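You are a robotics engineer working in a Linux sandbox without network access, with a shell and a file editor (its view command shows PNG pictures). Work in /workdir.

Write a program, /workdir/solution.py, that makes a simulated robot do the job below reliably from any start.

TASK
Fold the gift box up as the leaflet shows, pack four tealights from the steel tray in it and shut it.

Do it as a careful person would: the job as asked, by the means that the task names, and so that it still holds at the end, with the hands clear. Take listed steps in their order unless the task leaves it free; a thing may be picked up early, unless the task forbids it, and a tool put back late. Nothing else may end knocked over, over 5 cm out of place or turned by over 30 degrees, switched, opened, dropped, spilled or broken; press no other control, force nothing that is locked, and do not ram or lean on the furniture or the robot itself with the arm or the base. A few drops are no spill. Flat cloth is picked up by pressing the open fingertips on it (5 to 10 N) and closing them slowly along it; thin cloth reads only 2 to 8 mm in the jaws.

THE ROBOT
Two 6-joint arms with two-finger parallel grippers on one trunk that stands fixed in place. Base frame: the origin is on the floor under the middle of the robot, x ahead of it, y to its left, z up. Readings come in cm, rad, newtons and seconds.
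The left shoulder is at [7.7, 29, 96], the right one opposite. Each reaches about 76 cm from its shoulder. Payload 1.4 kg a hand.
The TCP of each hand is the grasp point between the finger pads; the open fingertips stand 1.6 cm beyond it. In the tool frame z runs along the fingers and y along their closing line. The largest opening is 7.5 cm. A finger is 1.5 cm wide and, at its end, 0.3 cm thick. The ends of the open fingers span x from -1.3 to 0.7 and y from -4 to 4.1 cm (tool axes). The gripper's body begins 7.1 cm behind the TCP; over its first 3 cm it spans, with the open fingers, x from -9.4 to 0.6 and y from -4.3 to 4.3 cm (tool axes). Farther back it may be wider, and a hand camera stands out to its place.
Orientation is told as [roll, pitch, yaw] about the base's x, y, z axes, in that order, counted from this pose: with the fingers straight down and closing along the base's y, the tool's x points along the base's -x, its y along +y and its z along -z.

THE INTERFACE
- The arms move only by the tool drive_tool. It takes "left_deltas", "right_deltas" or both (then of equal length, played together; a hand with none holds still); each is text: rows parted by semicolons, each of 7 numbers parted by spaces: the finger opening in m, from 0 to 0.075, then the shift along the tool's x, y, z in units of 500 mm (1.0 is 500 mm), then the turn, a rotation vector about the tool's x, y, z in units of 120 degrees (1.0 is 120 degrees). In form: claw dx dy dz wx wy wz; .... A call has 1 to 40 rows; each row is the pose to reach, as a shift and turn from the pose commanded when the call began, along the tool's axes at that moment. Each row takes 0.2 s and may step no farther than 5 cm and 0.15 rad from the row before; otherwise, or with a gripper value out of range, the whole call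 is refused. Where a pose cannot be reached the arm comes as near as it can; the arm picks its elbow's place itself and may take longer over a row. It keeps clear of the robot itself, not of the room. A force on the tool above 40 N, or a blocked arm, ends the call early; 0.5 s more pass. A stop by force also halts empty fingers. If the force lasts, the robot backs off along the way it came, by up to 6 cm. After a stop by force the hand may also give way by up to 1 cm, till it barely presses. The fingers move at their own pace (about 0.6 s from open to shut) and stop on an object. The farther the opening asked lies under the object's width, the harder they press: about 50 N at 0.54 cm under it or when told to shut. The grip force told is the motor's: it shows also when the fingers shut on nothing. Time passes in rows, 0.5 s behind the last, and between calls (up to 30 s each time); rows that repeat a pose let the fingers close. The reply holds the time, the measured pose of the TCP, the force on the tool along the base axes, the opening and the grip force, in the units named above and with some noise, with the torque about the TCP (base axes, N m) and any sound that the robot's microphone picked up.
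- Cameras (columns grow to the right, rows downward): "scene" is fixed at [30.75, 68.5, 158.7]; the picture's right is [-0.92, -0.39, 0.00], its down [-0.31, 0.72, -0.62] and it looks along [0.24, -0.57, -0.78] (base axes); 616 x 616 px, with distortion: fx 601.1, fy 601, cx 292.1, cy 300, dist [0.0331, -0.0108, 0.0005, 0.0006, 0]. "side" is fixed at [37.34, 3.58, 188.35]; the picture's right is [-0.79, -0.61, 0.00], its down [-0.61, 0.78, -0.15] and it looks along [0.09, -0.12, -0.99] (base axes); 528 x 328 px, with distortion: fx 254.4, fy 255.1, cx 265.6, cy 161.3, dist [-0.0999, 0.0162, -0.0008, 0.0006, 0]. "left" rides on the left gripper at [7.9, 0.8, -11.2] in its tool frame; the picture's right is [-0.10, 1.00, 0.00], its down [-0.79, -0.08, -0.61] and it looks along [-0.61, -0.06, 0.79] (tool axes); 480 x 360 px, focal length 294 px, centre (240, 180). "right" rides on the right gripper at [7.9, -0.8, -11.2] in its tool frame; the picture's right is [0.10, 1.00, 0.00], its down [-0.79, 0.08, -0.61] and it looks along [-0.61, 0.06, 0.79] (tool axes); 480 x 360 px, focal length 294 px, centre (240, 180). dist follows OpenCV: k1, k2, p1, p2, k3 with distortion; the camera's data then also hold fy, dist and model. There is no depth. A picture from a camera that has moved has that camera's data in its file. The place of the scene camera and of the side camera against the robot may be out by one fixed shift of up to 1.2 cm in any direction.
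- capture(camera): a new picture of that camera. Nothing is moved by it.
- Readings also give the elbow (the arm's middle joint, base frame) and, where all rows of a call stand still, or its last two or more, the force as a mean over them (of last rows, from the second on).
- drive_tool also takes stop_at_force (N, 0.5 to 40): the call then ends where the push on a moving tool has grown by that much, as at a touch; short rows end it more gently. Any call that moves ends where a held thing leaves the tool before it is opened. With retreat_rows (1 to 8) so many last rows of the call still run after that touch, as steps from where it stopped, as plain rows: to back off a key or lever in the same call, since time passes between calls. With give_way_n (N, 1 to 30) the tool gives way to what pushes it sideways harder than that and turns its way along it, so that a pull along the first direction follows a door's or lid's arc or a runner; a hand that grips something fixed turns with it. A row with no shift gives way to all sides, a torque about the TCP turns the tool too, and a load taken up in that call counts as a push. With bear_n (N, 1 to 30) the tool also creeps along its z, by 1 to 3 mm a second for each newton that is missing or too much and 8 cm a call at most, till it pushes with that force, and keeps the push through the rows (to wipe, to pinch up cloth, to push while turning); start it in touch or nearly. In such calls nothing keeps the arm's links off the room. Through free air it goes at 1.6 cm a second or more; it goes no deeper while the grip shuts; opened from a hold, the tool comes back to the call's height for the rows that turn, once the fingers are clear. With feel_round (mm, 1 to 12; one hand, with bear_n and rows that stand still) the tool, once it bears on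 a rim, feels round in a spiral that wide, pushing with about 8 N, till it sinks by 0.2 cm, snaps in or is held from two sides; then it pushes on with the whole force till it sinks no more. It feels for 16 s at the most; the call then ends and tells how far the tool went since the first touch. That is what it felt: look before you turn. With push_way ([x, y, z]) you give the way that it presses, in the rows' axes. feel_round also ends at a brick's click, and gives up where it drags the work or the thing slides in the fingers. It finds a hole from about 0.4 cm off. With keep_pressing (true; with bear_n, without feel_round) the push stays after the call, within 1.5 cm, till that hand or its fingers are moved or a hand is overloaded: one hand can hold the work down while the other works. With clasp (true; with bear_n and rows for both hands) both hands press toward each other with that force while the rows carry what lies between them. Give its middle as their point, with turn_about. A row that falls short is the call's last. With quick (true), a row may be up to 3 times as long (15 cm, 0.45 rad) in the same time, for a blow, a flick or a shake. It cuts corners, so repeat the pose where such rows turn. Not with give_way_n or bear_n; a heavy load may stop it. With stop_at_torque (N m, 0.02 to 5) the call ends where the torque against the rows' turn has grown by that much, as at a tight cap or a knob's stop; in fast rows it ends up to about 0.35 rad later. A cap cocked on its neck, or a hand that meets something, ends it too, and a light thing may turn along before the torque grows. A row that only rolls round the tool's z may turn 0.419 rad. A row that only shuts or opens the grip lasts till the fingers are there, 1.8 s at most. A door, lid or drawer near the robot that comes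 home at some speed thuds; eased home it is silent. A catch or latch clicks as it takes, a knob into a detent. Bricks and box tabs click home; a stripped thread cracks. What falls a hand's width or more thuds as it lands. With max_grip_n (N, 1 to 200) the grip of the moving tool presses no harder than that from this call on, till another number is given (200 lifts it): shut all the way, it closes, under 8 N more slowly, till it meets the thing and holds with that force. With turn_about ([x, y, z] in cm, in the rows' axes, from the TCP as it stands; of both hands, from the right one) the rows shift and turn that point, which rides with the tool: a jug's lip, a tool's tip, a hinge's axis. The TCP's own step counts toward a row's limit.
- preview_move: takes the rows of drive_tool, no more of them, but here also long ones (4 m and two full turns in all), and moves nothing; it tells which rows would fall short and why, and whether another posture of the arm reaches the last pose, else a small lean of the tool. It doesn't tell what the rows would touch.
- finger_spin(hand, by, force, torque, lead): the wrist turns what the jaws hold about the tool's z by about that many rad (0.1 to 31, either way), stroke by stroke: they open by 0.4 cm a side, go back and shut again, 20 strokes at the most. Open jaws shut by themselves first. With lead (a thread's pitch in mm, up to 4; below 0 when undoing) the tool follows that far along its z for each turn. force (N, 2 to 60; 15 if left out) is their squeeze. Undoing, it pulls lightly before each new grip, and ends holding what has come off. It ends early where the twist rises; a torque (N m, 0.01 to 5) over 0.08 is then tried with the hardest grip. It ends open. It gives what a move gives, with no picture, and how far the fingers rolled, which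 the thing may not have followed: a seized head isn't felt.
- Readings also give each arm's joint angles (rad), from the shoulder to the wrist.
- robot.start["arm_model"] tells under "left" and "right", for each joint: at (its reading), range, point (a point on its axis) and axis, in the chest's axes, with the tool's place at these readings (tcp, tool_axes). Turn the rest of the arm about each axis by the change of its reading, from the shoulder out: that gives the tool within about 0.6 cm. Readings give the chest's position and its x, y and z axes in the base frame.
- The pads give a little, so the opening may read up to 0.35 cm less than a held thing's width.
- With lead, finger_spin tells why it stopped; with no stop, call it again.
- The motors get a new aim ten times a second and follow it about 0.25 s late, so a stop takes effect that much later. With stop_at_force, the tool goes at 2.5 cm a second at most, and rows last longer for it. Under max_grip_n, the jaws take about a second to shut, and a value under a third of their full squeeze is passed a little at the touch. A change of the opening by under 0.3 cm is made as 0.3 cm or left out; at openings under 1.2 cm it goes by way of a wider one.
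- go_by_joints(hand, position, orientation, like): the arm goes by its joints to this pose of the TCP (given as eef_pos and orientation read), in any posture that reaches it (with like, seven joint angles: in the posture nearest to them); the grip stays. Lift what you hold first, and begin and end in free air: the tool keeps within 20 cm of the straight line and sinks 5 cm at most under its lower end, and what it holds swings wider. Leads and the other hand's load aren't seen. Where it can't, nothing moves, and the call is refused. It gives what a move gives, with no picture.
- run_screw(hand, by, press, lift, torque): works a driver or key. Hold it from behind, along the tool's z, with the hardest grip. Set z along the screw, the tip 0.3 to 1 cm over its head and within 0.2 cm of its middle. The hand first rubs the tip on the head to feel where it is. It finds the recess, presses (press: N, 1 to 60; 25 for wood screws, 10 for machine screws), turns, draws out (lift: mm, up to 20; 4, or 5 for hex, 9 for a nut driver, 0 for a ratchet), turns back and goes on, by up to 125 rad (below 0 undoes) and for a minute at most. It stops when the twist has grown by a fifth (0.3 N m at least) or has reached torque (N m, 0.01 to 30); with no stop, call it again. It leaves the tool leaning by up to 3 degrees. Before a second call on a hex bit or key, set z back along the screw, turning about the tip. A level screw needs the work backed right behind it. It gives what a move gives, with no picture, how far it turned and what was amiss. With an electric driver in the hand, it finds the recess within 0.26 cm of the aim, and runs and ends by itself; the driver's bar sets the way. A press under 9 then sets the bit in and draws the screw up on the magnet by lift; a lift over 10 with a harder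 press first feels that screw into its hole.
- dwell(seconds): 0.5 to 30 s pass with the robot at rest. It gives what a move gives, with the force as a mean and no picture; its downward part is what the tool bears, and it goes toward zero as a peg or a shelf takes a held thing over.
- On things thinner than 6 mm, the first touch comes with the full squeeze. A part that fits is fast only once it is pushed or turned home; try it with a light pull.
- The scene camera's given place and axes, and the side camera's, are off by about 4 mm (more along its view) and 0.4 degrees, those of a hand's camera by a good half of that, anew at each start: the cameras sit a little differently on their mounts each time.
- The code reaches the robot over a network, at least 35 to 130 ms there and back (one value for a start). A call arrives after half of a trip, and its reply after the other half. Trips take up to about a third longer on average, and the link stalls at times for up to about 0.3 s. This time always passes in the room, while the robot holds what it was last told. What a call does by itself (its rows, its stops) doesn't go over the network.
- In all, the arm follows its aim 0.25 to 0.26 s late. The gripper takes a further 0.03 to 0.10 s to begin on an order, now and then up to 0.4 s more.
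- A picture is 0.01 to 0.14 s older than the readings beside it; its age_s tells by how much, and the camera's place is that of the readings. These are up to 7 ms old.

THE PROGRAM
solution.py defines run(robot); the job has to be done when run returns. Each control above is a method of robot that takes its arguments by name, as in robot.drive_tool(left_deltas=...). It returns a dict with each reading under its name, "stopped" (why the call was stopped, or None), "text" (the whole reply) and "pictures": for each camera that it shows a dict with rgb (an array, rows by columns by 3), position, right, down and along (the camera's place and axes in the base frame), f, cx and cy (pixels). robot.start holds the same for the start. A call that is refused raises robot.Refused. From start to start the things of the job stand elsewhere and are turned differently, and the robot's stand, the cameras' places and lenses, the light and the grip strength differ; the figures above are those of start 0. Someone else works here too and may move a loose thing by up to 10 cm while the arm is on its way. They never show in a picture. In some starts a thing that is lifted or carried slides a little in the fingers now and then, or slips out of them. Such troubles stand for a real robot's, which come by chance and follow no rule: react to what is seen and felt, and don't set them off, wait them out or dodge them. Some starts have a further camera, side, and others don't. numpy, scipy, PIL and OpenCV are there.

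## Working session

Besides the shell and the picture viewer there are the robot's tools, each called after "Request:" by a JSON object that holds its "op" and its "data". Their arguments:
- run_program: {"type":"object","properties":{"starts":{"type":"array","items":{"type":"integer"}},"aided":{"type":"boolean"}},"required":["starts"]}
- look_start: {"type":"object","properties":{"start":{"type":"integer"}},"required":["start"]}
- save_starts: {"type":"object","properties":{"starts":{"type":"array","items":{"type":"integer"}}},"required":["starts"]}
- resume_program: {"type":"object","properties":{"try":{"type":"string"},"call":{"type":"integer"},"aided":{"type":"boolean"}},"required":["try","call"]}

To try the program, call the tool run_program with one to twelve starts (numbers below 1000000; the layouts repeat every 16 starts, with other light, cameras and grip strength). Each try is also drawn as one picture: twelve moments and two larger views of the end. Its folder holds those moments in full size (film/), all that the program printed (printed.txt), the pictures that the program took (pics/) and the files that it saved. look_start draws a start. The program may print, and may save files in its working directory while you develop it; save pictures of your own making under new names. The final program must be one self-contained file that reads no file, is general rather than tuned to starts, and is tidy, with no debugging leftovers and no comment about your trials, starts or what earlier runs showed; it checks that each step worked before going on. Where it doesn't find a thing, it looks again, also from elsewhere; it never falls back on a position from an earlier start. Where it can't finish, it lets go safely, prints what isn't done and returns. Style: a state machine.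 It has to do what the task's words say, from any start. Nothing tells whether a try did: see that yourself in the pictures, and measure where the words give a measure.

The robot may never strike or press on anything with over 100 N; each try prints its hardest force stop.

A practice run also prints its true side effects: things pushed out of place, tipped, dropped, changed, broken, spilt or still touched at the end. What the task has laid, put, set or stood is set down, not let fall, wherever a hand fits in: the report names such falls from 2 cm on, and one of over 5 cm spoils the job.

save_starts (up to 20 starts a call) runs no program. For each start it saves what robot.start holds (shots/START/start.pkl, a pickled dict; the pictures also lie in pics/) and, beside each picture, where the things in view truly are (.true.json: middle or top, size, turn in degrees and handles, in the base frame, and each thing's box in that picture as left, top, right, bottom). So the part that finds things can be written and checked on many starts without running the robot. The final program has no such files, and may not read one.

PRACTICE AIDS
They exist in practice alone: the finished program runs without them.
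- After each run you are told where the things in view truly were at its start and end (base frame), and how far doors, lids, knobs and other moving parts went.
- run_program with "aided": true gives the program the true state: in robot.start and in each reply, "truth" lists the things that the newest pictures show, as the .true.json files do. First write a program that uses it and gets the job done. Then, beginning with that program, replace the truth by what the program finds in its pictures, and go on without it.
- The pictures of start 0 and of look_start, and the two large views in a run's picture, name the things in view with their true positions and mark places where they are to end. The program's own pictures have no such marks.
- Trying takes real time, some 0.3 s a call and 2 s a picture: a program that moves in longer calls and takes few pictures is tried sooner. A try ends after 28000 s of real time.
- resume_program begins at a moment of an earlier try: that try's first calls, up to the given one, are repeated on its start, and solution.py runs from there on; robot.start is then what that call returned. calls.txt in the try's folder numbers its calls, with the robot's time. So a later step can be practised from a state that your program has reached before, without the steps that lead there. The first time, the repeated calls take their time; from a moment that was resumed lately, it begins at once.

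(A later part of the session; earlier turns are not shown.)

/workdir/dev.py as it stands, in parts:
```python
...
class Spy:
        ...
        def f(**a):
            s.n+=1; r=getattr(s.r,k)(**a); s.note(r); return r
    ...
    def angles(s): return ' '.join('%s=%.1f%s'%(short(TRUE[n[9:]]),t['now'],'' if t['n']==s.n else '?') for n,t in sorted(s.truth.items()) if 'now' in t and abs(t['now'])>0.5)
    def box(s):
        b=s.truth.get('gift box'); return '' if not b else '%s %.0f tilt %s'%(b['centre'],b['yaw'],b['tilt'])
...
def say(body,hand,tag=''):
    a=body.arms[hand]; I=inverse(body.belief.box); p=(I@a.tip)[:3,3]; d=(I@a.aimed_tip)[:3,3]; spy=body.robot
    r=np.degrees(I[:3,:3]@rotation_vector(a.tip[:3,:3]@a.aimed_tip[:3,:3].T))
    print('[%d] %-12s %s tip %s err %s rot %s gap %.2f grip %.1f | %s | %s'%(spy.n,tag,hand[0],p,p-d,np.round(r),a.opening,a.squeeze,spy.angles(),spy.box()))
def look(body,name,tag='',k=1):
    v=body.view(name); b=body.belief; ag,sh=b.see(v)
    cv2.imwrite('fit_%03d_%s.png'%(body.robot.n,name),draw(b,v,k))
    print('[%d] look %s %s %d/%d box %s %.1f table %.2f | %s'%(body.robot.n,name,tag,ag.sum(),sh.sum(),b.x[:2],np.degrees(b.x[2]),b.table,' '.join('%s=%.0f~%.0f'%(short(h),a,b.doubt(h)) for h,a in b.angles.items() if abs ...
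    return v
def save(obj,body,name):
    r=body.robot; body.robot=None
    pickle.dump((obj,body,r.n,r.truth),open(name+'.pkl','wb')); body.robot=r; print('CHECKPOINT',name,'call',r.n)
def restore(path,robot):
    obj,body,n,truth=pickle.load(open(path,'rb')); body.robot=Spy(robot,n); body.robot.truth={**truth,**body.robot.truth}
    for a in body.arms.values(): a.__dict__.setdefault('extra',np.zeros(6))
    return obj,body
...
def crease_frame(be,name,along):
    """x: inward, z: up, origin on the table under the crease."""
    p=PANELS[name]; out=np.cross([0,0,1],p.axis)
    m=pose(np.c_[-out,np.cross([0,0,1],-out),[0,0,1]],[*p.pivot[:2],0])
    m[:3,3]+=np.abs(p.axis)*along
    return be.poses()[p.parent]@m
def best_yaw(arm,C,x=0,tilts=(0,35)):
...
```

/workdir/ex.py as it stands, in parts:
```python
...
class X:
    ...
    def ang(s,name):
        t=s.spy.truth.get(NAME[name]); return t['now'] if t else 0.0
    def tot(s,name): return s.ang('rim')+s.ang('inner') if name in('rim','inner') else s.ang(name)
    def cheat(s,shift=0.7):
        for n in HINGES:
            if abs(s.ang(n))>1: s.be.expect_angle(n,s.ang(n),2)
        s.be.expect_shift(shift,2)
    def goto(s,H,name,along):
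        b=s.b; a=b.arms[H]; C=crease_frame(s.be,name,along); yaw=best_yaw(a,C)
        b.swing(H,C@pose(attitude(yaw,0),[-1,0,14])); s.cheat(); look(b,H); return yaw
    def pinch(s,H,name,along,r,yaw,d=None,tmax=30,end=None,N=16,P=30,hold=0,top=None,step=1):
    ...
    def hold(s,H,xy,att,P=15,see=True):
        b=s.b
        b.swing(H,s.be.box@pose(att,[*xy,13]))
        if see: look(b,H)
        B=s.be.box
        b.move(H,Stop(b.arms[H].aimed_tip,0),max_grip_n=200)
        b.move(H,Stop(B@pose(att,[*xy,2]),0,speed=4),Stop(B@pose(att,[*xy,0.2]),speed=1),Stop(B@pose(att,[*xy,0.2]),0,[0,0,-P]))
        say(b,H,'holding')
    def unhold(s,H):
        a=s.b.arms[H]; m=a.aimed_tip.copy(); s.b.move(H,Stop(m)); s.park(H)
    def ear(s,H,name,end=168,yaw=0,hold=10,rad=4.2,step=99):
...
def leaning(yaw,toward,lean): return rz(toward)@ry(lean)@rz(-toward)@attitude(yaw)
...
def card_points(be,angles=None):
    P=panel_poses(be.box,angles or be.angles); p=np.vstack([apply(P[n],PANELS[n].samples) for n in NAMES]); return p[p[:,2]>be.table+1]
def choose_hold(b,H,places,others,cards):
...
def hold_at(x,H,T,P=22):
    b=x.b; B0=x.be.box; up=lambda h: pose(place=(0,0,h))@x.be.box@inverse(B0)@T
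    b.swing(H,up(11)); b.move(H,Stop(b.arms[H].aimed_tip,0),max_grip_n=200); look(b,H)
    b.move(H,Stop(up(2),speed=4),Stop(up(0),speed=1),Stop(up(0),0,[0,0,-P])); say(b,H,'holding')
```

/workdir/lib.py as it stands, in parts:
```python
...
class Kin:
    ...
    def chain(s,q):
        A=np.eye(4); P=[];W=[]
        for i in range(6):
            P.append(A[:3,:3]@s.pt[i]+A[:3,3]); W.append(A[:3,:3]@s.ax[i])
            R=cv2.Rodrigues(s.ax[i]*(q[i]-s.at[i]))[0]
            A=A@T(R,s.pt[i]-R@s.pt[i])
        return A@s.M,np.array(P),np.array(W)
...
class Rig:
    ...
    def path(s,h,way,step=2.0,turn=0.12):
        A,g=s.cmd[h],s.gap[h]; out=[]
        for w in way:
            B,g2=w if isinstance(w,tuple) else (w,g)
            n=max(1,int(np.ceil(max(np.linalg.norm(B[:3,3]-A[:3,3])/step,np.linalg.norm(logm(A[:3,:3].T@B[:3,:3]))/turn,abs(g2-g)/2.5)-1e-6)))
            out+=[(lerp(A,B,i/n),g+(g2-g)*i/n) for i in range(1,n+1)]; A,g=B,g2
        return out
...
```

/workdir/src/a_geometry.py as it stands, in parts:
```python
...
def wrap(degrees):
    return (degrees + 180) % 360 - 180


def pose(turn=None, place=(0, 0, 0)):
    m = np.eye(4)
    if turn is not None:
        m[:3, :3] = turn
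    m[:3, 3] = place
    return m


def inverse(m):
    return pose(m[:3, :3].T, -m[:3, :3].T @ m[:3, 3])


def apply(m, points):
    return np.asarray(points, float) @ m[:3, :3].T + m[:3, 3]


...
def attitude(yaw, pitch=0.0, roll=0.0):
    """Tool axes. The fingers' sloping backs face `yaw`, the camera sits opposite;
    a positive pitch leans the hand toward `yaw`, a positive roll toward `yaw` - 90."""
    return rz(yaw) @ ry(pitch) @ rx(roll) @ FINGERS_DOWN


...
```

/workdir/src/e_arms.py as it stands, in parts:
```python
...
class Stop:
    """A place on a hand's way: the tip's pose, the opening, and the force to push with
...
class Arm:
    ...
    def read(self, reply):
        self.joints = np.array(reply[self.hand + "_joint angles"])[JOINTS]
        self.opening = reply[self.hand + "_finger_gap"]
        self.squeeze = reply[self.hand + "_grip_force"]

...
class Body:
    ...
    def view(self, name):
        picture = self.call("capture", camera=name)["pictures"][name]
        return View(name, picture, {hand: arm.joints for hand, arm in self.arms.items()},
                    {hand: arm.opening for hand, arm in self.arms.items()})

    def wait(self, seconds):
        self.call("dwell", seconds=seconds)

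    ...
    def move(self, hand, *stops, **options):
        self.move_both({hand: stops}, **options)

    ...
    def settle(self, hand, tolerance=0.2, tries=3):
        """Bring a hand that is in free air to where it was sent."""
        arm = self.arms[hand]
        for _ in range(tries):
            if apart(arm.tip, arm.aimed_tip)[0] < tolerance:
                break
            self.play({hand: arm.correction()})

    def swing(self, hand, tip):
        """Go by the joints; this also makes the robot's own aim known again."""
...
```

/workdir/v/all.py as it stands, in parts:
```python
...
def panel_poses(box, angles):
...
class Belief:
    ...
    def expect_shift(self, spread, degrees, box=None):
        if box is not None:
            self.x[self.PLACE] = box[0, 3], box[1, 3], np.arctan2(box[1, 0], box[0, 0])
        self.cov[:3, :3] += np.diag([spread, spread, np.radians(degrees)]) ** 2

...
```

```bash
cd /workdir; grep -lE "s[-+]=1[2-9][0-9]|side[^ ]*=1[2-9][0-9]" runs/*/log.txt runs/*/printed.txt; grep -hE "s[-+]=1[2-9][0-9]" runs/*/log.txt runs/*/printed.txt | cut -c1-260 | head -20; cut -c1-600 runs/026_start4/log.txt | tail -12;  cut -c1-300 runs/027_start4/log.txt | tail -22
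```

```text
[236] look left  53/106 box [40.07 13.18] -172.5 table 74.00 | inner=13~2 s+=67~2 fe+=94~1 s-=61~2 fe-=97~2
inner yaw 90 a0 14 d 2.09: down 14(g7.48 N0 t-2 x2.0 P16) catch 14(g6.29 N13 t-2 x1.9 P22) 30(g6.12 N13 t9 x2.0 P29) 51(g5.61 N9 t24 x2.1 P29) 58(g4.28 N8 t36 x1.0 P26) 59(g4.08 N17 t39 x0.9 P30) 60(g4.08 N17 t40 x0.9 P31) 
   -> rest inner=28.1 fe-=96.6 s-=60.8 fe+=93.7 s+=67.5 [39.8, 11.3, 74.2] -175 tilt 0
CHECKPOINT rim0 call 250
[252] look left  45/107 box [40.79 12.03] -173.8 table 74.00 | inner=28~2 s+=67~2 fe+=94~2 s-=61~2 fe-=97~2
inner yaw 90 a0 28 d 2.52: down 28(g7.48 N0 t-2 x2.3 P16) catch 29(g6.05 N16 t-2 x2.2 P24) 46(g5.64 N11 t9 x2.2 P29) 75(g4.11 N7 t22 x1.8 P26) 82(g3.23 N7 t35 x1.2 P28) 87(g3.09 N9 t40 x1.1 P28) 90(g3.09 N10 t42 x1.4 P31) 
   -> rest inner=45.7 fe-=96.6 s-=58.9 fe+=93.5 s+=67.5 [40.7, 10.3, 74.2] -176 tilt 0
CHECKPOINT rim1 call 266
[268] look left  51/108 box [41.65 10.86] -175.4 table 74.00 | inner=46~2 s+=67~2 fe+=94~2 s-=59~2 fe-=97~2
inner yaw 90 a0 46 d 3.41: down 46(g7.31 N0 t-2 x3.1 P15) catch 65(g4.79 N2 t-3 x2.9 P23) 80(g4.25 N1 t5 x3.0 P29) 105(g3.09 N3 t14 x3.2 P29) 145(g2.31 N12 t16 x3.4 P30) 146(g2.24 N8 t17 x3.4 P30) 
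   -> rest inner=71.6 fe-=96.6 s-=63.2 fe+=93.5 s+=67.5 rim=4.1 [40.7, 10.5, 74.2] -176 tilt 0
CHECKPOINT rim2 call 281
[282] look left  73/106 box [41.91 10.88] -175.1 table 74.00 | rim=4~2 inner=72~2 s+=68~2 fe+=93~2 s-=63~2 fe-=96~2
other shortfall [0. 0. 0. 0. 0.]
hold ((0, 2), -90, 0, 35, np.float64(4.0), np.float64(2.4), np.float64(0.0))
[286] look right  59/113 box [41.95 10.63] -175.2 table 74.01 | rim=4~2 inner=71~2 s+=67~2 fe+=93~1 s-=63~2 fe-=97~1
[287] holding      r tip [ 0.63  2.86 -0.63] err [ 0.63  0.86 -0.83] rot [ 2. -1. -0.] gap 0.00 grip 0.0 | inner=71.5 fe-=96.4 s-=63.2 fe+=93.5 s+=67.5 rim=4.1 | [40.9, 10.6, 74.1] -176 tilt 0
[289] look left  75/114 box [41.87 10.76] -175.3 table 74.00 | rim=4~1 inner=72~1 s+=68~2 fe+=93~1 s-=63~1 fe-=97~1
[292] grasp        l tip [  0.25 -14.71   1.34] err [ 0.25 -0.22 -0.34] rot [-1. -1.  0.] gap 1.50 grip 0.0 | inner=71.5 fe-=96.4 s-=63.2 fe+=93.5 s+=67.5 rim=4.1 | [40.9, 10.7, 74.1] -176 tilt 0
[293] A20          l tip [  0.36 -13.83   3.13] err [ 0.36 -0.08 -0.46] rot [-0. -1. -0.] gap 0.27 grip 15.3 | front=17.3 inner=69.4 fe-=96.4 s-=63.2 fe+=93.5 s+=67.5 rim=4.0 | [40.9, 10.7, 74.1] -176 tilt 0
[294] A40          l tip [  0.36 -12.44   4.99] err [ 0.36 -0.05 -0.18] rot [ 0. -1. -0.] gap 0.27 grip 15.0 | front=40.0 inner=61.2 fe-=96.4 s-=63.2 fe+=93.5 s+=67.5 rim=4.0 | [40.9, 10.7, 74.1] -176 tilt 0
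[295] A60          l tip [  0.33 -10.66   6.03] err [ 0.33 -0.09 -0.19] rot [-0. -1. -0.] gap 0.27 grip 15.1 | front=58.7 inner=58.0 fe-=96.4 s-=63.2 fe+=93.5 s+=67.5 rim=4.0 | [40.9, 10.7, 74.1] -176 tilt 0
[298] look left  94/128 box [41.67 10.77] -175.3 table 74.00 | front=31~1 rim=4~2 inner=66~2 s+=67~2 fe+=93~1 s-=64~2 fe-=96~2
[298] rest         l tip [ -0.96 -11.67   9.74] err [-0.77  0.06  0.02] rot [0. 2. 0.] gap 5.07 grip 0.0 | front=31.3 inner=65.9 fe-=96.4 s-=63.2 fe+=93.5 s+=67.5 rim=4.0 | [40.9, 10.7, 74.1] -176 tilt 0
CHECKPOINT front call 298
```

```bash
cd /workdir; cat runs/022_start4/solution.py; cat runs/024_start4/solution.py; cat runs/026_start4/solution.py; cat runs/027_start4/solution.py
```

```text
import sys; sys.path.insert(0,'/workdir')
from ex import *
def run(robot):
    _,b=restore('/workdir/runs/021_start4/end.pkl',robot); x=X(b)
    for name,tmax in (('side+',30),('side-',40)):
        yaw=x.goto(L,name,0)
        for k in range(3):
            x.pinch(L,name,0,4.75,yaw,d=2.8,tmax=tmax,end=130,N=12,step=4,hold=2)
            if x.ang(name)>60: break
    save(None,b,'end')
import sys; sys.path.insert(0,'/workdir')
from ex import *
def run(robot):
    _,b=restore('/workdir/runs/023_start4/rim1.pkl',robot); x=X(b)
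    x.drag(L,(0,0),180,(42,12,180))
    b.move(L,Stop(b.belief.box@pose(attitude(180),[0,-8,14]),speed=4))
    x.hold(R,(0,18),attitude(230,-10))
    b.swing(L,b.belief.box@pose(attitude(-90),[0,-9,12]))
    x.ear(L,'front ear+',step=4)
    x.ear(L,'front ear-',step=4)
    x.unhold(R)
    save(None,b,'ears')
    b.view('scene')
import sys; sys.path.insert(0,'/workdir')
from ex import *
def run(robot):
    _,b=restore('/workdir/runs/024_start4/ears.pkl',robot); x=X(b)
    yaw=x.goto(L,'rim',0)
    for k in range(4):
        x.pinch(L,'inner',0,4.75,yaw,d=3.6,tmax=38,end=160,N=15,step=4,hold=1)
        save(None,b,'rim%d'%k)
        if x.tot('rim')>65: break
    b.view('scene')
import sys; sys.path.insert(0,'/workdir')
from ex import *
def run(robot):
    _,b=restore('/workdir/runs/026_start4/rim2.pkl',robot); x=X(b); be=b.belief; a=b.arms[L]
    x.cheat(); look(b,L)
    C=crease_frame(be,'front',0); yaw=best_yaw(a,C); side=np.sign(attitude(yaw)[0,1])
    def F(t,xz,g=0): # outer tip at xz
        return C@pose(ry(t)@attitude(yaw),[xz[0]+g/2*cos(t),0,xz[1]-g/2*sin(t)])
    T=choose_hold(b,R,[(4,2),(0,2),(-3,2)],[F(-15,(-6,1)),F(25,(-2,5.5)),F(-30,(0,4),7.5),F(0,(0,4),4),F(0,(0,1.5),1)],card_points(be))
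    b.move(L,Stop(F(-15,(-7,12))))
    hold_at(x,R,T)
    b.move(L,Stop(F(-10,(-9,7.5),5),5)); look(b,L); C=crease_frame(be,'front',0)
    rel=x.tot('rim')
    def grasp(A):
        d=A+rel-0.25*A; p=5.45*np.array([-cos(A),sin(A)])+1.6*np.array([-cos(d),sin(d)])+[0,0.13]
        return F(d-90,p)
    g=grasp(0)
    b.move(L,Stop(g@pose(place=(0,0,-4.5)),4),Stop(g,4,speed=1.5)); b.move(L,Stop(g,0),max_grip_n=15); b.move(L,Stop(g,0)); say(b,L,'grasp')
    for As in ((0,10,20),(30,40),(50,60)):
        b.move(L,*[Stop(grasp(A),None,C[:3,:3]@[2*sin(A),0,2*cos(A)],speed=1) for A in As]); say(b,L,'A%d'%As[-1])
    b.wait(5)
    b.move(L,Stop(grasp(45),speed=1),Stop(grasp(35),speed=1),Stop(grasp(35),5),Stop(grasp(35)@pose(place=(0,0,-5)),5)); x.cheat(0.3); look(b,L); say(b,L,'rest')
    save((yaw,),b,'front')
    b.view('scene')
```

```bash
cd /workdir; cat >> ex.py <<'E'
def flatten(s,H,name,along,r,yaw,target,d=5.2,t1=28,N=25,P=26,hold=2):
    b=s.b; a=b.arms[H]; be=s.be; spy=s.spy
    C=crease_frame(be,name,along)
    b.move(H,Stop(C@pose(attitude(yaw,0),[0.5,0,9]),7.5)); s.cheat(); look(b,H)
    C=crease_frame(be,name,along); a0=max(0,s.tot(name)); d=min(d,6.7-r*cos(a0)); side=np.sign((attitude(yaw)[:,1])[0]); t0=0
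    def S(t,g,P,share=1.0,gap=None,v=1.0):
        return Stop(C@pose(ry(t+t0)@attitude(yaw,0),[d-g/2*cos(t),0,0.26+g/2*sin(t)]),gap,[0,0,-P],v,side*g/2*share)
    def state():
        m=inverse(C)@a.tip; y=m[:3,1]*side
        return -np.degrees(np.arcsin(y[2])),m[:3,3]+y*a.opening/2
    def txt():
        t,p=state(); return '%.0f(g%.2f N%.0f t%.0f x%.1f P%.0f)'%(s.tot(name),a.opening,a.squeeze,t,p[0],spy.last[H+'_force'][2])
    b.move(H,Stop(C@pose(attitude(yaw,0),[d-3.75,0,1]),7.5)); b.settle(H)
    b.move(H,S(-2,7.5,0,v=0.7),S(-2,7.5,20,0),max_grip_n=N); print('%s yaw %d a0 %.0f d %.2f: down %s'%(name,yaw,a0,d,txt()),end=' ')
    t0=state()[0]+2
    def gap(A,t):
        if A-t<90: return d*cos(t)+r*cos(180-A+t)*-1+0.13
        return (d*sin(A)+0.13*(1+cos(A))-0.3*cos(A-t))/sin(A-t)
    b.move(H,S(0,7.5,P),S(5,gap(a0,5),P,gap=gap(a0,5)))
    for A in np.linspace(a0,target,5)[1:]:
        t=min(t1,5+(A-a0)*0.5); g=gap(A,t); b.move(H,S(t,g,P,gap=g,v=0.6)); print('%.0f:'%A,txt(),end=' ')
    for h in range(hold): b.wait(15); print('hold',txt(),end=' ')
    b.move(H,S(t,7.5,P*0.6,gap=7.5,v=0.5),S(10,7.5,P*0.3),S(10,7.5,0))
    m=S(10,7.5,0); m.tip=m.tip@pose(place=(0,0,-5)); b.move(H,m,Stop(C@pose(attitude(yaw,0),[0.5,0,9]),7.5))
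    b.view(H); print('\n   -> rest',spy.angles(),spy.box())
E
cat > solution.py <<'E'
import sys; sys.path.insert(0,'/workdir')
from ex import *
def run(robot):
    _,b=restore('/workdir/runs/022_start4/end.pkl',robot); x=X(b)
    for name,target in (('side-',145),('side+',160)):
        yaw=x.goto(L,name,0)
        flatten(x,L,name,0,4.75,yaw,target)
    save(None,b,'end')
E
```

```text
(no output)
```

Request:
{"op": "resume_program", "data": {"try": "022_start4", "call": 134, "aided": true}}

```text
start 4: the program ran to its end; ended at 393 s after 37 calls; force stops 0; side effects: none; picture: runs/032_start4/film.png
truly, at the start (base frame, cm): gift box middle [36.0, 14.0, 74.1], turned -172.0 degrees; tealight middle [29.7, -34.6, 75.4], turned 81.0 degrees; gift box inside top [36.0, 13.8, 74.3], turned -172.0 degrees; tealight middle [41.8, -36.0, 75.4], turned 61.0 degrees; tealight middle [35.9, -29.2, 75.4], turned 101.0 degrees; tealight middle [35.6, -41.4, 75.4], turned 41.0 degrees; steel tray middle [35.7, -35.3, 74.6], turned -139.0 degrees; gift box right lid wing middle [29.5, -9.1, 74.1], turned to 0.0 degrees (shut 90.0, open 0.0); gift box right back ear middle [27.1, 1.6, 74.1], turned to 0.0 degrees (shut 90.0, open 0.0); gift box lid middle [39.0, -7.5, 74.1], turned to 0.0 degrees (shut 90.0, open 0.0); gift box back wall middle [37.5, 3.0, 74.1], turned to -0.0 degrees (shut 90.0, open 0.0); gift box right side middle [25.5, 12.5, 74.1], turned to 0.0 degrees (shut 90.0, open 0.0); gift box lid flap middle [40.4, -17.5, 74.1], turned to 0.0 degrees (shut 90.0, open 0.0); gift box left lid wing middle [48.5, -6.5, 74.1], turned to 0.0 degrees (shut 90.0, open 0.0); gift box left back ear middle [47.9, 4.5, 74.1], turned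 to 0.0 degrees (shut 90.0, open 0.0); gift box right front ear middle [24.0, 23.6, 74.1], turned to -0.0 degrees (shut 90.0, open 0.0)
truly, at the end (base frame, cm): gift box middle [35.9, 13.7, 74.2], turned -171.0 degrees; tealight middle [29.7, -34.6, 75.4], turned 81.0 degrees; gift box inside top [36.0, 13.5, 74.3], turned -171.0 degrees; tealight middle [41.8, -36.0, 75.4], turned 61.0 degrees; tealight middle [35.9, -29.2, 75.4], turned 101.0 degrees; tealight middle [35.6, -41.4, 75.4], turned 41.0 degrees; gift box right side middle [27.6, 12.4, 76.6], turned to 83.2 degrees (shut 90.0, open 0.0); gift box right back ear middle [29.3, 1.5, 76.5], turned to 0.4 degrees (shut 90.0, open 0.0); gift box right front ear middle [25.9, 23.5, 76.5], turned to 0.4 degrees (shut 90.0, open 0.0); gift box back wall middle [37.7, 2.7, 74.1], turned to -0.0 degrees (shut 90.0, open 0.0); gift box front wall middle [34.2, 24.6, 74.2], turned to 0.0 degrees (shut 90.0, open 0.0); gift box left side middle [44.5, 15.0, 76.5], turned to 78.8 degrees (shut 90.0, open 0.0); gift box wall top middle [33.8, 27.3, 74.2], turned to -0.0 degrees (shut 90.0, open 0.0); gift box inner wall middle [33.4, 30.0, 74.2], turned to -0.0 degrees (shut 90.0, open 0.0); steel tray middle [35.7, -35.3, 74.6], turned -139.0 degrees; gift box left back ear middle [46.2, 4.1, 76.5], turned to -0.0 degrees (shut 90.0, open 0.0)
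truly, parts that move: gift box right lid wing turns from 90 (shut) to 0 (open) degrees: 0 at the start, 0 to 0 on the way, 0 at the end; gift box right back ear turns from 90 (shut) to 0 (open) degrees: 0 at the start, -10.7 to 0.4 on the way, 0.4 at the end; gift box lid turns from 90 (shut) to 0 (open) degrees: 0 at the start, 0 to 0 on the way, 0 at the end; gift box back wall turns from 90 (shut) to 0 (open) degrees: -0 at the start, -0 to -0 on the way, -0 at the end; gift box right side turns from 90 (shut) to 0 (open) degrees: 0 at the start, 0 to 139.6 on the way, 83.2 at the end; gift box lid flap turns from 90 (shut) to 0 (open) degrees: 0 at the start, 0 to 0 on the way, 0 at the end; gift box left lid wing turns from 90 (shut) to 0 (open) degrees: 0 at the start, 0 to 0 on the way, 0 at the end; gift box left back ear turns from 90 (shut) to 0 (open) degrees: 0 at the start, 0 to 0 on the way, -0 at the end
```

```bash
cd /workdir; D=$(ls -d runs/*|tail -1); cat $D/log.txt; ls $D/pics
```

```text
[136] look left  117/157 box [36.54 13.59] -170.2 table 74.01 | s+=72~2 s-=68~1
[138] look left  69/155 box [36.74 13.24] -170.3 table 74.01 | s+=73~2 s-=69~1
side- yaw 90 a0 68 d 4.95: down 68(g7.48 N0 t-2 x5.0 P18) 88: 83(g6.43 N0 t14 x5.3 P23) 107: 104(g5.17 N0 t23 x5.4 P23) 126: 119(g4.11 N0 t27 x5.3 P23) 145: 133(g3.40 N0 t28 x5.1 P22) hold 133(g3.40 N0 t28 x5.1 P22) hold 133(g3.40 N0 t28 x5.1 P22) 
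   -> rest s-=78.9 s+=72.9 [36.0, 13.7, 74.2] -171 tilt 0
[154] look left  102/150 box [36.59 13.76] -170.3 table 74.01 | s+=73~1 s-=79~1
[156] look left  76/144 box [36.67 13.83] -170.3 table 74.01 | s+=74~1 s-=79~2
side+ yaw -90 a0 73 d 5.20: down 73(g7.45 N0 t-1 x4.6 P18) 95: 92(g5.88 N0 t18 x4.6 P26) 116: 112(g4.83 N0 t29 x4.7 P26) 138: 125(g3.91 N0 t30 x4.7 P26) 160: 139(g2.86 N5 t32 x4.3 P25) hold 140(g2.82 N3 t32 x4.3 P25) hold 140(g2.82 N3 t32 x4.3 P25) 
   -> rest s-=78.8 s+=83.2 [35.9, 13.7, 74.2] -171 tilt 0
CHECKPOINT end call 171
167_left.json
167_left.png
169_left.json
169_left.png
171_left.json
171_left.png
187_left.json
187_left.png
189_left.json
189_left.png
191_left.json
191_left.png
208_left.json
208_left.png
```

```bash
cd /workdir; sed -i 's/        if A-t<90: return d\*cos(t)+r\*cos(180-A+t)\*-1+0.13/        if A-t<90: return d*cos(t)+r*cos(A-t)-0.25/; s/return (d\*sin(A)+0.13\*(1+cos(A))-0.3\*cos(A-t))\/sin(A-t)/return (d*sin(A)+0.13*(1+cos(A))-0.3*cos(A-t))\/sin(A-t)-0.4/' ex.py; cat >> ex.py <<'E'
def carry(s,H,name,goal,along=0):
    b=s.b; be=s.be; a=b.arms[H]; C=crease_frame(be,name,along); yaw=best_yaw(a,C,tilts=(0,))
    G=pose(attitude(yaw),[0,0,1.8]); up=pose(place=(0,0,7))
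    b.swing(H,C@pose(place=(0,0,11))@G); b.move(H,Stop(C@up@G,4)); s.cheat(0.3); look(b,H); C=crease_frame(be,name,along)
    b.move(H,Stop(C@pose(place=(0,0,4))@G),Stop(C@G,speed=1.5)); b.settle(H); b.move(H,Stop(C@G,0),Stop(C@G,0),max_grip_n=25); say(b,H,'gripped')
    held=inverse(a.tip)@be.box; T=pose(rz(goal[2]),[goal[0],goal[1],be.table]); way=T@inverse(be.box)@C@G; lift=pose(place=(0,0,0.3))
    b.move(H,Stop(lift@C@G),Stop(lift@way,speed=1.5),Stop(way)); b.settle(H); now=a.tip@held; say(b,H,'carried')
    b.move(H,Stop(way,4),Stop(way,4),Stop(up@way)); be.expect_shift(0.5,2,now); s.cheat(0); look(b,H); print(s.spy.box())
E
cat > solution.py <<'E'
import sys; sys.path.insert(0,'/workdir')
from ex import *
def run(robot):
    _,b=restore('/workdir/runs/032_start4/end.pkl',robot); x=X(b)
    for name,target in (('side+',160),('side-',152)):
        yaw=x.goto(L,name,0)
        flatten(x,L,name,0,4.75,yaw,target)
    carry(x,L,'side-',(42,11,180))
    save(None,b,'carried')
    b.move(L,Stop(b.belief.box@pose(attitude(180),[0,-8,14]),speed=4))
    x.hold(R,(0,18),attitude(230,-10))
    b.swing(L,b.belief.box@pose(attitude(-90),[0,-9,12]))
    x.ear(L,'front ear+',step=4)
    x.ear(L,'front ear-',step=4)
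    x.unhold(R)
    save(None,b,'ears')
    yaw=x.goto(L,'rim',0)
    for k in range(5):
        x.pinch(L,'inner',0,4.75 if k else 5.36,yaw,d=3.6,tmax=38,end=160 if x.tot('rim')>25 else None,N=15,step=4,hold=0,top=None if k else 36) if k else x.pinch(L,'rim',0,5.36,yaw,top=36,step=4)
        save(None,b,'rim%d'%k)
        if x.tot('rim')>55: break
E
grep -n "pinch" runs/023_start4/solution.py; cut -c1-400 runs/023_start4/log.txt
```

```text
13:    x.pinch(L,'rim',0,5.36,yaw,top=55,tmax=40,step=3)
[137] look right  122/190 box [37.02 13.85] -170.7 table 74.01 | s+=73~1 s-=28~2
[138] holding      r tip [ 0.94 18.3   1.18] err [0.94 0.3  0.98] rot [ 1. -2.  0.] gap 4.32 grip 4.9 | s-=68.4? s+=72.9? | [35.9, 13.8, 74.2] -171 tilt 0
[141] look left  76/89 box [36.96 13.85] -170.3 table 74.01 | s+=74~1 s-=69~2
   [142] !! ["left hand out of reach, approached as far as the arm can: row 6 (row 6: the arm would meet the robot's body; short by 2.7 cm and 0.0 rad)"]
[146] 45           l tip [  6.43 -11.81   5.04] err [ 0.11 -0.04  2.44] rot [-0. -1.  0.] gap 0.00 grip 0.0 | s-=68.4? s+=72.9? | [35.9, 13.8, 74.2] -171 tilt 0
[147] 106          l tip [ 4.76 -7.88  5.05] err [ 0.1  -0.08  2.45] rot [ 0. -0. -0.] gap 0.00 grip 0.0 | s-=68.4? s+=72.9 | [35.9, 13.8, 74.2] -171 tilt 0
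[148] 168          l tip [ 6.91 -4.44  5.3 ] err [-0.26 -0.03  2.7 ] rot [-0.  0. -0.] gap 0.00 grip 0.1 | s-=68.4? s+=72.9 | [35.9, 13.8, 74.2] -171 tilt 0
[152] held         l tip [ 7.89 -4.83  4.21] err [ 0.72 -0.42  1.61] rot [-1. -1.  0.] gap 0.00 grip 0.0 | s-=68.4? s+=72.9 | [35.9, 13.8, 74.2] -171 tilt 0
[154] rest         l tip [ 4.23 -6.1  11.54] err [-0.66  0.33  2.94] rot [1. 1. 0.] gap 0.00 grip 0.1 | s-=68.4? s+=72.9 | [35.9, 13.8, 74.2] -171 tilt 0
[156] look left  73/89 box [36.84 13.95] -170.3 table 74.01 | s+=74~1 s-=69~1
[161] 45           l tip [ -6.39 -11.87   5.19] err [ 0.16 -0.09  2.59] rot [ 0. -1.  0.] gap 0.00 grip 0.1 | s-=68.3? s+=72.9? | [35.9, 13.8, 74.2] -171 tilt 0
[162] 106          l tip [-4.61 -7.76  5.11] err [0.34 0.04 2.51] rot [ 0. -1. -0.] gap 0.00 grip 0.1 | s-=68.4 s+=72.9? | [35.9, 13.8, 74.2] -171 tilt 0
[163] 168          l tip [-7.45 -4.26  5.35] err [-0.05  0.11  2.75] rot [1. 0. 0.] gap 0.00 grip 0.1 | s-=68.4 s+=72.9? | [35.9, 13.8, 74.2] -171 tilt 0
[167] held         l tip [-6.83 -4.48  3.84] err [ 0.58 -0.11  1.24] rot [-0. -1. -0.] gap 0.00 grip 0.2 | s-=68.4 s+=72.9? | [35.9, 13.8, 74.2] -171 tilt 0
[169] rest         l tip [-5.6  -6.07 11.3 ] err [-0.42  0.36  2.7 ] rot [ 0.  1. -0.] gap 0.00 grip 0.1 | s-=68.4 s+=72.9? | [35.9, 13.8, 74.2] -171 tilt 0
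CHECKPOINT ears call 172
[174] look left  59/76 box [36.67 13.92] -170.7 table 74.01 | s+=73~2 s-=68~2
[176] look left  44/75 box [36.71 13.96] -170.7 table 74.01 | s+=73~2 s-=68~2
rim yaw 90 a0 0 d 1.64: down 0(g7.48 N0 t-1 x1.5 P16) catch 0(g6.73 N15 t-1 x1.4 P22) 12(g6.66 N12 t7 x1.4 P28) 30(g6.49 N11 t19 x1.5 P29) 47(g5.88 N8 t32 x1.4 P27) 52(g5.78 N3 t36 x1.4 P28) 
   -> rest inner=12.8 s-=68.3 s+=72.9 rim=1.1 [36.0, 13.9, 74.2] -171 tilt 0
CHECKPOINT rim1 call 189
```

```bash
cd /workdir; python3 - <<'E'
s=open('solution.py').read()
i=s.index("        x.pinch(L,'inner'"); j=s.index("        save(None,b,'rim%d'")
s=s[:i]+"""        if k: x.pinch(L,'inner',0,4.75,yaw,d=3.6,tmax=38,end=160 if x.tot('rim')>25 else None,N=15,step=4,hold=0)
        else: x.pinch(L,'rim',0,5.36,yaw,top=55,tmax=40,step=3)
"""+s[j:]
open('solution.py','w').write(s)
E
```

```text
(no output)
```

Request:
{"op": "resume_program", "data": {"try": "032_start4", "call": 171, "aided": true}}

```text
start 4: the program ran to its end; ended at 682 s after 160 calls; force stops 0; side effects: none; picture: runs/033_start4/film.png
truly, at the start (base frame, cm): gift box middle [36.0, 14.0, 74.1], turned -172.0 degrees; tealight middle [29.7, -34.6, 75.4], turned 81.0 degrees; gift box inside top [36.0, 13.8, 74.3], turned -172.0 degrees; tealight middle [41.8, -36.0, 75.4], turned 61.0 degrees; tealight middle [35.9, -29.2, 75.4], turned 101.0 degrees; tealight middle [35.6, -41.4, 75.4], turned 41.0 degrees; steel tray middle [35.7, -35.3, 74.6], turned -139.0 degrees; gift box right lid wing middle [29.5, -9.1, 74.1], turned to 0.0 degrees (shut 90.0, open 0.0); gift box right back ear middle [27.1, 1.6, 74.1], turned to 0.0 degrees (shut 90.0, open 0.0); gift box lid middle [39.0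, -7.5, 74.1], turned to 0.0 degrees (shut 90.0, open 0.0); gift box back wall middle [37.5, 3.0, 74.1], turned to -0.0 degrees (shut 90.0, open 0.0); gift box right side middle [25.5, 12.5, 74.1], turned to 0.0 degrees (shut 90.0, open 0.0); gift box lid flap middle [40.4, -17.5, 74.1], turned to 0.0 degrees (shut 90.0, open 0.0); gift box left lid wing middle [48.5, -6.5, 74.1], turned to 0.0 degrees (shut 90.0, open 0.0); gift box left back ear middle [47.9, 4.5, 74.1], turned to 0.0 degrees (shut 90.0, open 0.0); gift box right front ear middle [24.0, 23.6, 74.1], turned to -0.0 degrees (shut 90.0, open 0.0)
truly, at the end (base frame, cm): gift box middle [44.2, 9.3, 74.2], turned 164.0 degrees; tealight middle [29.5, -35.4, 75.4], turned 82.0 degrees; gift box inside top [44.2, 9.2, 74.3], turned 164.0 degrees; tealight middle [41.6, -36.5, 75.4], turned 63.0 degrees; tealight middle [35.6, -29.9, 75.4], turned 103.0 degrees; tealight middle [35.6, -42.1, 75.4], turned 43.0 degrees; gift box inner wall middle [48.2, 23.4, 76.5], turned to 77.6 degrees (shut 90.0, open 0.0); gift box wall top middle [48.0, 22.6, 74.2], turned to 1.6 degrees (shut 90.0, open 0.0); gift box front wall middle [47.2, 20.0, 74.2], turned to 0.0 degrees (shut 90.0, open 0.0); gift box right front ear middle [39.3, 22.4, 76.6], turned to 1.3 degrees (shut 90.0, open 0.0); gift box left front ear middle [51.9, 15.6, 77.0], turned to 93.9 degrees (shut 90.0, open 0.0); gift box right side middle [36.2, 11.6, 76.6], turned to 85.6 degrees (shut 90.0, open 0.0); gift box left side middle [52.4, 7.0, 76.5], turned to 80.8 degrees (shut 90.0, open 0.0); steel tray middle [35.5, -36.3, 74.6], turned -137.0 degrees; gift box back wall middle [41.2, -1.3, 74.1], turned to -0.0 degrees (shut 90.0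, open 0.0); gift box right back ear middle [32.8, 1.1, 76.5], turned to -8.0 degrees (shut 90.0, open 0.0)
truly, parts that move: gift box right lid wing turns from 90 (shut) to 0 (open) degrees: 0 at the start, 0 to 0.1 on the way, 0.1 at the end; gift box right back ear turns from 90 (shut) to 0 (open) degrees: 0 at the start, -21.9 to 0.4 on the way, -8 at the end; gift box lid turns from 90 (shut) to 0 (open) degrees: 0 at the start, 0 to 0.4 on the way, 0 at the end; gift box back wall turns from 90 (shut) to 0 (open) degrees: -0 at the start, -0.1 to 1.3 on the way, -0 at the end; gift box right side turns from 90 (shut) to 0 (open) degrees: 0 at the start, 0 to 143.9 on the way, 85.6 at the end; gift box lid flap turns from 90 (shut) to 0 (open) degrees: 0 at the start, 0 to 0 on the way, 0 at the end; gift box left lid wing turns from 90 (shut) to 0 (open) degrees: 0 at the start, 0 to 0 on the way, 0 at the end; gift box left back ear turns from 90 (shut) to 0 (open) degrees: 0 at the start, -12.3 to 0.7 on the way, 0.7 at the end
```

```bash
cd /workdir; D=$(ls -d runs/*|tail -1); cut -c1-330 $D/log.txt
```

```text
[173] look left  107/158 box [36.47 13.98] -170.6 table 74.01 | s+=84~1 s-=79~1
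[175] look left  72/151 box [36.74 13.84] -170.3 table 74.00 | s+=84~1 s-=79~2
side+ yaw -90 a0 83 d 5.20: down 83(g7.45 N0 t-1 x4.7 P19) 102: 105(g4.93 N0 t16 x4.7 P26) 122: 124(g4.18 N0 t26 x4.8 P25) 141: 137(g3.40 N2 t30 x4.7 P25) 160: 143(g2.35 N5 t32 x3.8 P21) hold 144(g2.24 N4 t33 x3.7 P24) hold 144(g2.24 N4 t33 x3.8 P24) 
   -> rest s-=78.8 be+=-8.0 fe+=-8.0 s+=85.9 [36.1, 13.8, 74.2] -171 tilt 0
[191] look left  130/169 box [36.85 13.77] -170.6 table 74.00 | s+=86~1 fe+=-8~2 be+=-8~1 s-=79~1
[193] look left  100/169 box [36.97 13.59] -170.6 table 74.00 | s+=87~1 fe+=-8~2 be+=-8~2 s-=79~1
side- yaw 90 a0 79 d 5.20: down 79(g7.45 N0 t-2 x5.2 P18) 97: 98(g5.37 N0 t13 x5.4 P22) 115: 120(g4.35 N0 t22 x5.5 P22) 134: 134(g3.60 N0 t27 x5.5 P22) 152: 140(g2.79 N5 t29 x4.9 P21) hold 140(g2.75 N5 t29 x4.9 P20) hold 140(g2.75 N4 t29 x4.8 P21) 
   -> rest be-=0.7 fe-=0.8 s-=83.7 be+=-8.0 fe+=-8.0? s+=85.8 [36.0, 13.7, 74.2] -171 tilt 0
[211] look left  97/175 box [36.98 13.74] -170.3 table 74.01 | s+=86~1 fe+=-8~2 be+=-8~1 s-=85~1
[216] gripped      l tip [-8.18 -0.03  1.78] err [-0.03 -0.03 -0.02] rot [-0.  0.  0.] gap 1.94 grip 0.0 | be-=0.7 fe-=0.8 s-=83.7 be+=-8.0 fe+=-8.0 s+=85.8 | [36.0, 13.7, 74.2] -171 tilt 0
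[220] carried      l tip [-12.72   4.77   2.31] err [-0.2  -0.15  0.51] rot [0. 0. 0.] gap 0.24 grip 25.4 | be-=0.7 fe-=0.7 s-=90.0 be+=-8.0 fe+=-8.0 s+=85.6 | [41.5, 11.5, 74.1] 180 tilt 0
[222] look left  88/170 box [42.14 11.26] -179.2 table 74.01 | s+=85~1 fe+=-8~2 be+=-8~1 s-=83~1
[41.5, 11.5, 74.2] 180 tilt 0
CHECKPOINT carried call 222
[225] look right  158/197 box [42.41 11.61] -179.0 table 74.02 | s+=86~1 fe+=-7~1 be+=-8~1 s-=84~1
[227] holding      r tip [ 0.62 18.23  0.6 ] err [0.62 0.23 0.4 ] rot [ 0. -1.  0.] gap 0.00 grip 45.3 | be-=0.7 fe-=0.7 s-=83.8? be+=-8.0 fe+=-8.0 s+=85.6? | [41.5, 11.5, 74.2] 180 tilt 0
[230] look left  81/99 box [42.56 11.69] -179.1 table 74.01 | s+=86~1 fe+=-8~1 be+=-8~2 s-=85~1
[234] 40           l tip [  7.34 -12.12   2.44] err [ 1.22 -0.12 -0.16] rot [-0. -2. -0.] gap 0.00 grip 43.7 | front=-0.8 be-=0.7 fe-=0.7? s-=83.8? be+=-8.0 fe+=15.5 s+=85.6? | [41.5, 11.5, 74.2] 180 tilt 0
[235] 104          l tip [ 7.44 -9.69  2.07] err [ 3.4  -1.69 -0.53] rot [-3. -7. -1.] gap 0.00 grip 44.7 | front=-2.2 inner=1.4 be-=0.7? fe-=0.7? s-=83.8? be+=-8.0 fe+=12.0 s+=106.6 rim=0.8 | [41.7, 11.4, 74.2] 179 tilt 1
[236] 168          l tip [ 7.73 -5.29  2.14] err [ 1.04 -0.93 -0.46] rot [-2. -2. -0.] gap 0.00 grip 44.2 | inner=1.4? be-=0.7 fe-=0.7? s-=83.8? be+=-8.0 fe+=2.3 s+=102.1 rim=0.8 | [41.8, 11.4, 74.2] 179 tilt 0
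[240] held         l tip [ 7.07 -4.49  2.61] err [ 0.37 -0.13  0.01] rot [-0. -1. -0.] gap 0.00 grip 44.2 | inner=1.4? be-=0.7 fe-=0.7? s-=83.8? be+=-8.0 fe+=2.3 s+=109.4 rim=0.8 | [41.8, 11.4, 74.2] 179 tilt 0
[242] rest         l tip [ 4.07 -5.86  8.69] err [-0.24  0.57  0.09] rot [ 1.  1. -1.] gap 0.00 grip 44.3 | inner=1.4? be-=0.7 fe-=0.7? s-=83.8? be+=-8.0 fe+=1.3 s+=86.0 rim=0.8? | [42.0, 11.4, 74.2] 179 tilt 0
[244] look left  76/89 box [42.83 11.92] -179.9 table 74.01 | s+=87~1 be+=-8~2 s-=84~1
[249] 45           l tip [ -6.86 -12.1    2.5 ] err [-1.   -0.33 -0.1 ] rot [0. 2. 1.] gap 0.00 grip 43.0 | back=0.9 front=-2.6 inner=1.1 be-=0.7 fe-=23.7 s-=83.7? be+=-8.0 fe+=1.3? s+=86.0? | [42.0, 11.4, 74.4] 179 tilt 1
[250] 106          l tip [-4.77 -8.42  2.66] err [-0.62 -0.63  0.06] rot [-1.  1.  0.] gap 0.00 grip 44.5 | back=1.3 front=-1.6 inner=1.3 be-=0.7? fe-=95.7 s-=91.9 be+=-8.0 fe+=1.3? s+=86.0? rim=0.9 | [42.0, 11.4, 74.4] 179 tilt 1
[251] 168          l tip [-6.59 -5.05  2.62] err [ 0.19 -0.68  0.02] rot [-1. -0.  0.] gap 0.00 grip 43.8 | front=-1.0 inner=1.3? be-=0.7 fe-=152.2 s-=79.1 be+=-8.0 fe+=1.3? s+=86.0? rim=0.9 | [42.0, 11.4, 74.2] 179 tilt 0
[255] held         l tip [-6.7  -4.29  2.59] err [ 0.08  0.08 -0.01] rot [ 0. -0. -0.] gap 0.00 grip 43.8 | front=-0.8 inner=1.3? be-=0.7 fe-=157.0 s-=77.9 be+=-8.0 fe+=1.3? s+=86.0? rim=0.9 | [42.0, 11.4, 74.2] 179 tilt 0
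[257] rest         l tip [-4.58 -6.25  8.39] err [-0.18  0.17 -0.21] rot [ 0.  0. -0.] gap 0.00 grip 44.7 | inner=1.3? be-=0.7 fe-=94.0 s-=76.5 be+=-8.0 fe+=1.3? s+=86.0? rim=0.9 | [42.0, 11.4, 74.2] 179 tilt 0
CHECKPOINT ears call 260
[262] look left  72/91 box [42.68 12.03] -180.8 table 74.01 | s+=86~2 be+=-8~2 s-=77~1 fe-=93~1
[264] look left  48/89 box [42.76 12.14] -180.7 table 74.01 | s+=86~2 be+=-8~2 s-=76~2 fe-=94~2
rim yaw 90 a0 2 d 1.64: down 2(g7.48 N0 t-2 x1.5 P17) catch 2(g6.56 N12 t-2 x1.3 P23) 13(g6.53 N16 t7 x1.3 P29) 31(g6.32 N15 t20 x1.5 P29)    [271] !! ['stopped in row 6 (left hand): the held thing left the tool; the commanded pose is now the measured one']
   [272] !! ['stopped in row 1 (left hand): the held thing left the tool; the commanded pose is now the measured one']
8(g4.35 N0 t32 x0.7 P29) 8(g4.32 N0 t35 x0.8 P31) 
   -> rest inner=7.8 be-=0.7? fe-=94.0 s-=73.6 be+=-8.0 fe+=1.3 s+=85.9 [41.9, 10.8, 74.1] 178 tilt 0
CHECKPOINT rim0 call 277
[279] look left  45/86 box [42.84 11.56] -181.7 table 74.01 | inner=8~2 s+=86~2 be+=-8~2 s-=74~2 fe-=94~1
inner yaw 90 a0 8 d 2.00: down 8(g7.28 N0 t-2 x1.9 P17) catch 8(g6.15 N16 t-2 x1.8 P23) 23(g6.09 N10 t9 x1.9 P30) 43(g5.58 N9 t25 x1.9 P28) 49(g4.62 N5 t35 x1.2 P29) 
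   -> rest inner=18.3 be-=0.7? fe-=94.0 s-=71.0 be+=-8.0 fe+=1.3 s+=85.8 [41.8, 10.3, 74.2] 174 tilt 0
CHECKPOINT rim1 call 290
[292] look left  43/87 box [42.77 10.96] -185.1 table 74.01 | inner=18~2 s+=86~2 be+=-8~2 s-=72~2 fe-=95~1
inner yaw 90 a0 18 d 2.19: down 18(g7.48 N0 t-2 x2.3 P17) catch 18(g6.49 N16 t-2 x2.0 P22) 35(g6.26 N12 t9 x2.2 P29) 51(g4.39 N10 t26 x0.8 P28) 61(g3.98 N15 t37 x0.7 P29) 
   -> rest inner=27.8 be-=0.7? fe-=94.0 s-=67.8 be+=-8.0 fe+=1.3 s+=85.7 [42.9, 9.9, 74.2] 168 tilt 0
CHECKPOINT rim2 call 302
[304] look left  80/145 box [43.99 10.24] -190.7 table 74.01 | inner=28~2 s+=86~1 be+=-8~2 s-=68~2 fe-=94~2
inner yaw 90 a0 28 d 2.49: down 28(g7.34 N0 t-2 x2.4 P17) catch 28(g6.39 N16 t-2 x2.2 P24) 51(g5.58 N7 t9 x2.0 P23) 68(g4.11 N9 t23 x1.4 P28) 76(g3.33 N12 t35 x0.9 P28) 80(g3.30 N10 t38 x1.0 P30) 82(g3.30 N11 t40 x1.2 P32) 
   -> rest inner=42.0 be-=0.7? fe-=94.0 s-=67.5 be+=-8.0 fe+=1.3 s+=85.6 [44.2, 9.1, 74.2] 164 tilt 0
CHECKPOINT rim3 call 318
[320] look left  80/139 box [45.24  9.31] -194.5 table 74.02 | inner=42~2 s+=85~1 be+=-8~2 s-=68~2 fe-=94~2
inner yaw 90 a0 42 d 3.18: down 42(g7.45 N0 t-2 x3.2 P18) catch 56(g5.81 N4 t-2 x3.0 P24) 82(g4.28 N1 t4 x2.9 P26) 104(g3.40 N1 t15 x3.1 P30) 150(g2.11 N13 t20 x3.2 P29) 151(g2.04 N10 t21 x3.3 P31) 
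   -> rest inner=77.6 be-=0.7? fe-=93.9 s-=80.8 be+=-8.0 fe+=1.3 s+=85.6 rim=1.6 [44.2, 9.3, 74.2] 164 tilt 0
CHECKPOINT rim4 call 331
```

```bash
cd /workdir; cat >> ex.py <<'E'
def ear_way(b,H,name,box=None):
    be=b.belief; a=b.arms[H]; k=1 if name[-1]=='+' else -1; f=-1 if 'front' in name else 1; ang=dict(be.angles); box=be.box if box is None else box
    rad=4.3 if f<0 else 3.9
    def at(A,off,z=1.1):
        ang[name]=A; P=panel_poses(box,ang)[name]; p=apply(P,[k*(8.15+1.0),f*(8.32+rad),-off]); n=-P[:3,2]
        out=np.degrees(np.arctan2(n[1],n[0])); o=p-a.chain.points[0]; bearing=np.degrees(np.arctan2(o[1],o[0]))
        mid=np.degrees(np.arctan2(*(f*box[1::-1,1]))); rel=wrap(mid-bearing)+wrap(out-mid); fin=np.clip(rel,-95,95)
        return pose(leaning(bearing+fin,out,8+22*sin(min(90,abs(rel-fin)))),[p[0],p[1],be.table+z])
    return at
def ear(s,H,name,end=152,step=4):
    b=s.b; be=s.be; a=b.arms[H]; at=ear_way(b,H,name); a0=be.angles[name]; up=lambda m,h: pose(place=(0,0,h))@m
    b.swing(H,up(at(a0,2.2),10)); b.move(H,Stop(a.aimed_tip,0),max_grip_n=200); s.cheat(0.3); look(b,H); at=ear_way(b,H,name); a0=be.angles[name]
    b.move(H,Stop(up(at(a0,2.2),5)),Stop(at(a0,2.0))); b.settle(H)
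    As=np.linspace(a0,end,12)
    for i in range(0,12,step):
        b.move(H,*[Stop(at(A,0.6),speed=1.5) for A in As[i:i+step]]); say(b,H,'%d'%As[min(11,i+step-1)])
    b.settle(H); say(b,H,'held')
    m=at(end-40,0.6)
    b.move(H,Stop(at(end-20,0.6)),Stop(m),Stop(up(m,8))); s.cheat(0.3); b.view(H); say(b,H,'rest')
def u(A): return np.array([-cos(A),sin(A)])
def chain_point(th,phi,s,off=0.13):
    return [0,0.13]+4.77*u(th)+0.68*u(th+0.55*phi)+s*u(th+phi)+off*u(th+phi-90)
E
cat > solution.py <<'E'
import sys; sys.path.insert(0,'/workdir')
from ex import *
def run(robot):
    _,b=restore('/workdir/runs/033_start4/carried.pkl',robot); x=X(b); be=b.belief; a=b.arms[L]
    C=crease_frame(be,'front',0); yaw=best_yaw(a,C); side=np.sign(attitude(yaw)[0,1])
    def F(t,xz,g=0): # outer tip at xz
        return C@pose(ry(t)@attitude(yaw),[xz[0]+g/2*cos(t),0,xz[1]-g/2*sin(t)])
    oth=[ear_way(b,L,n)(A,0.6) for n in('front ear+','front ear-') for A in (0,90,150)]+[F(30,(-9,3),6),F(0,(0,1.5),1)]
    T=choose_hold(b,R,[(0,6),(3,6),(-3,6),(0,4)],oth,card_points(be))
    b.move(L,Stop(F(-15,(-7,12))))
    hold_at(x,R,T)
    ear(x,L,'front ear+'); ear(x,L,'front ear-')
    save(None,b,'ears')
    yaw=x.goto(L,'rim',0)
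    x.pinch(L,'rim',0,5.36,yaw,top=50,tmax=32,step=3)
    save(yaw,b,'nick')
E
```

```text
(no output)
```

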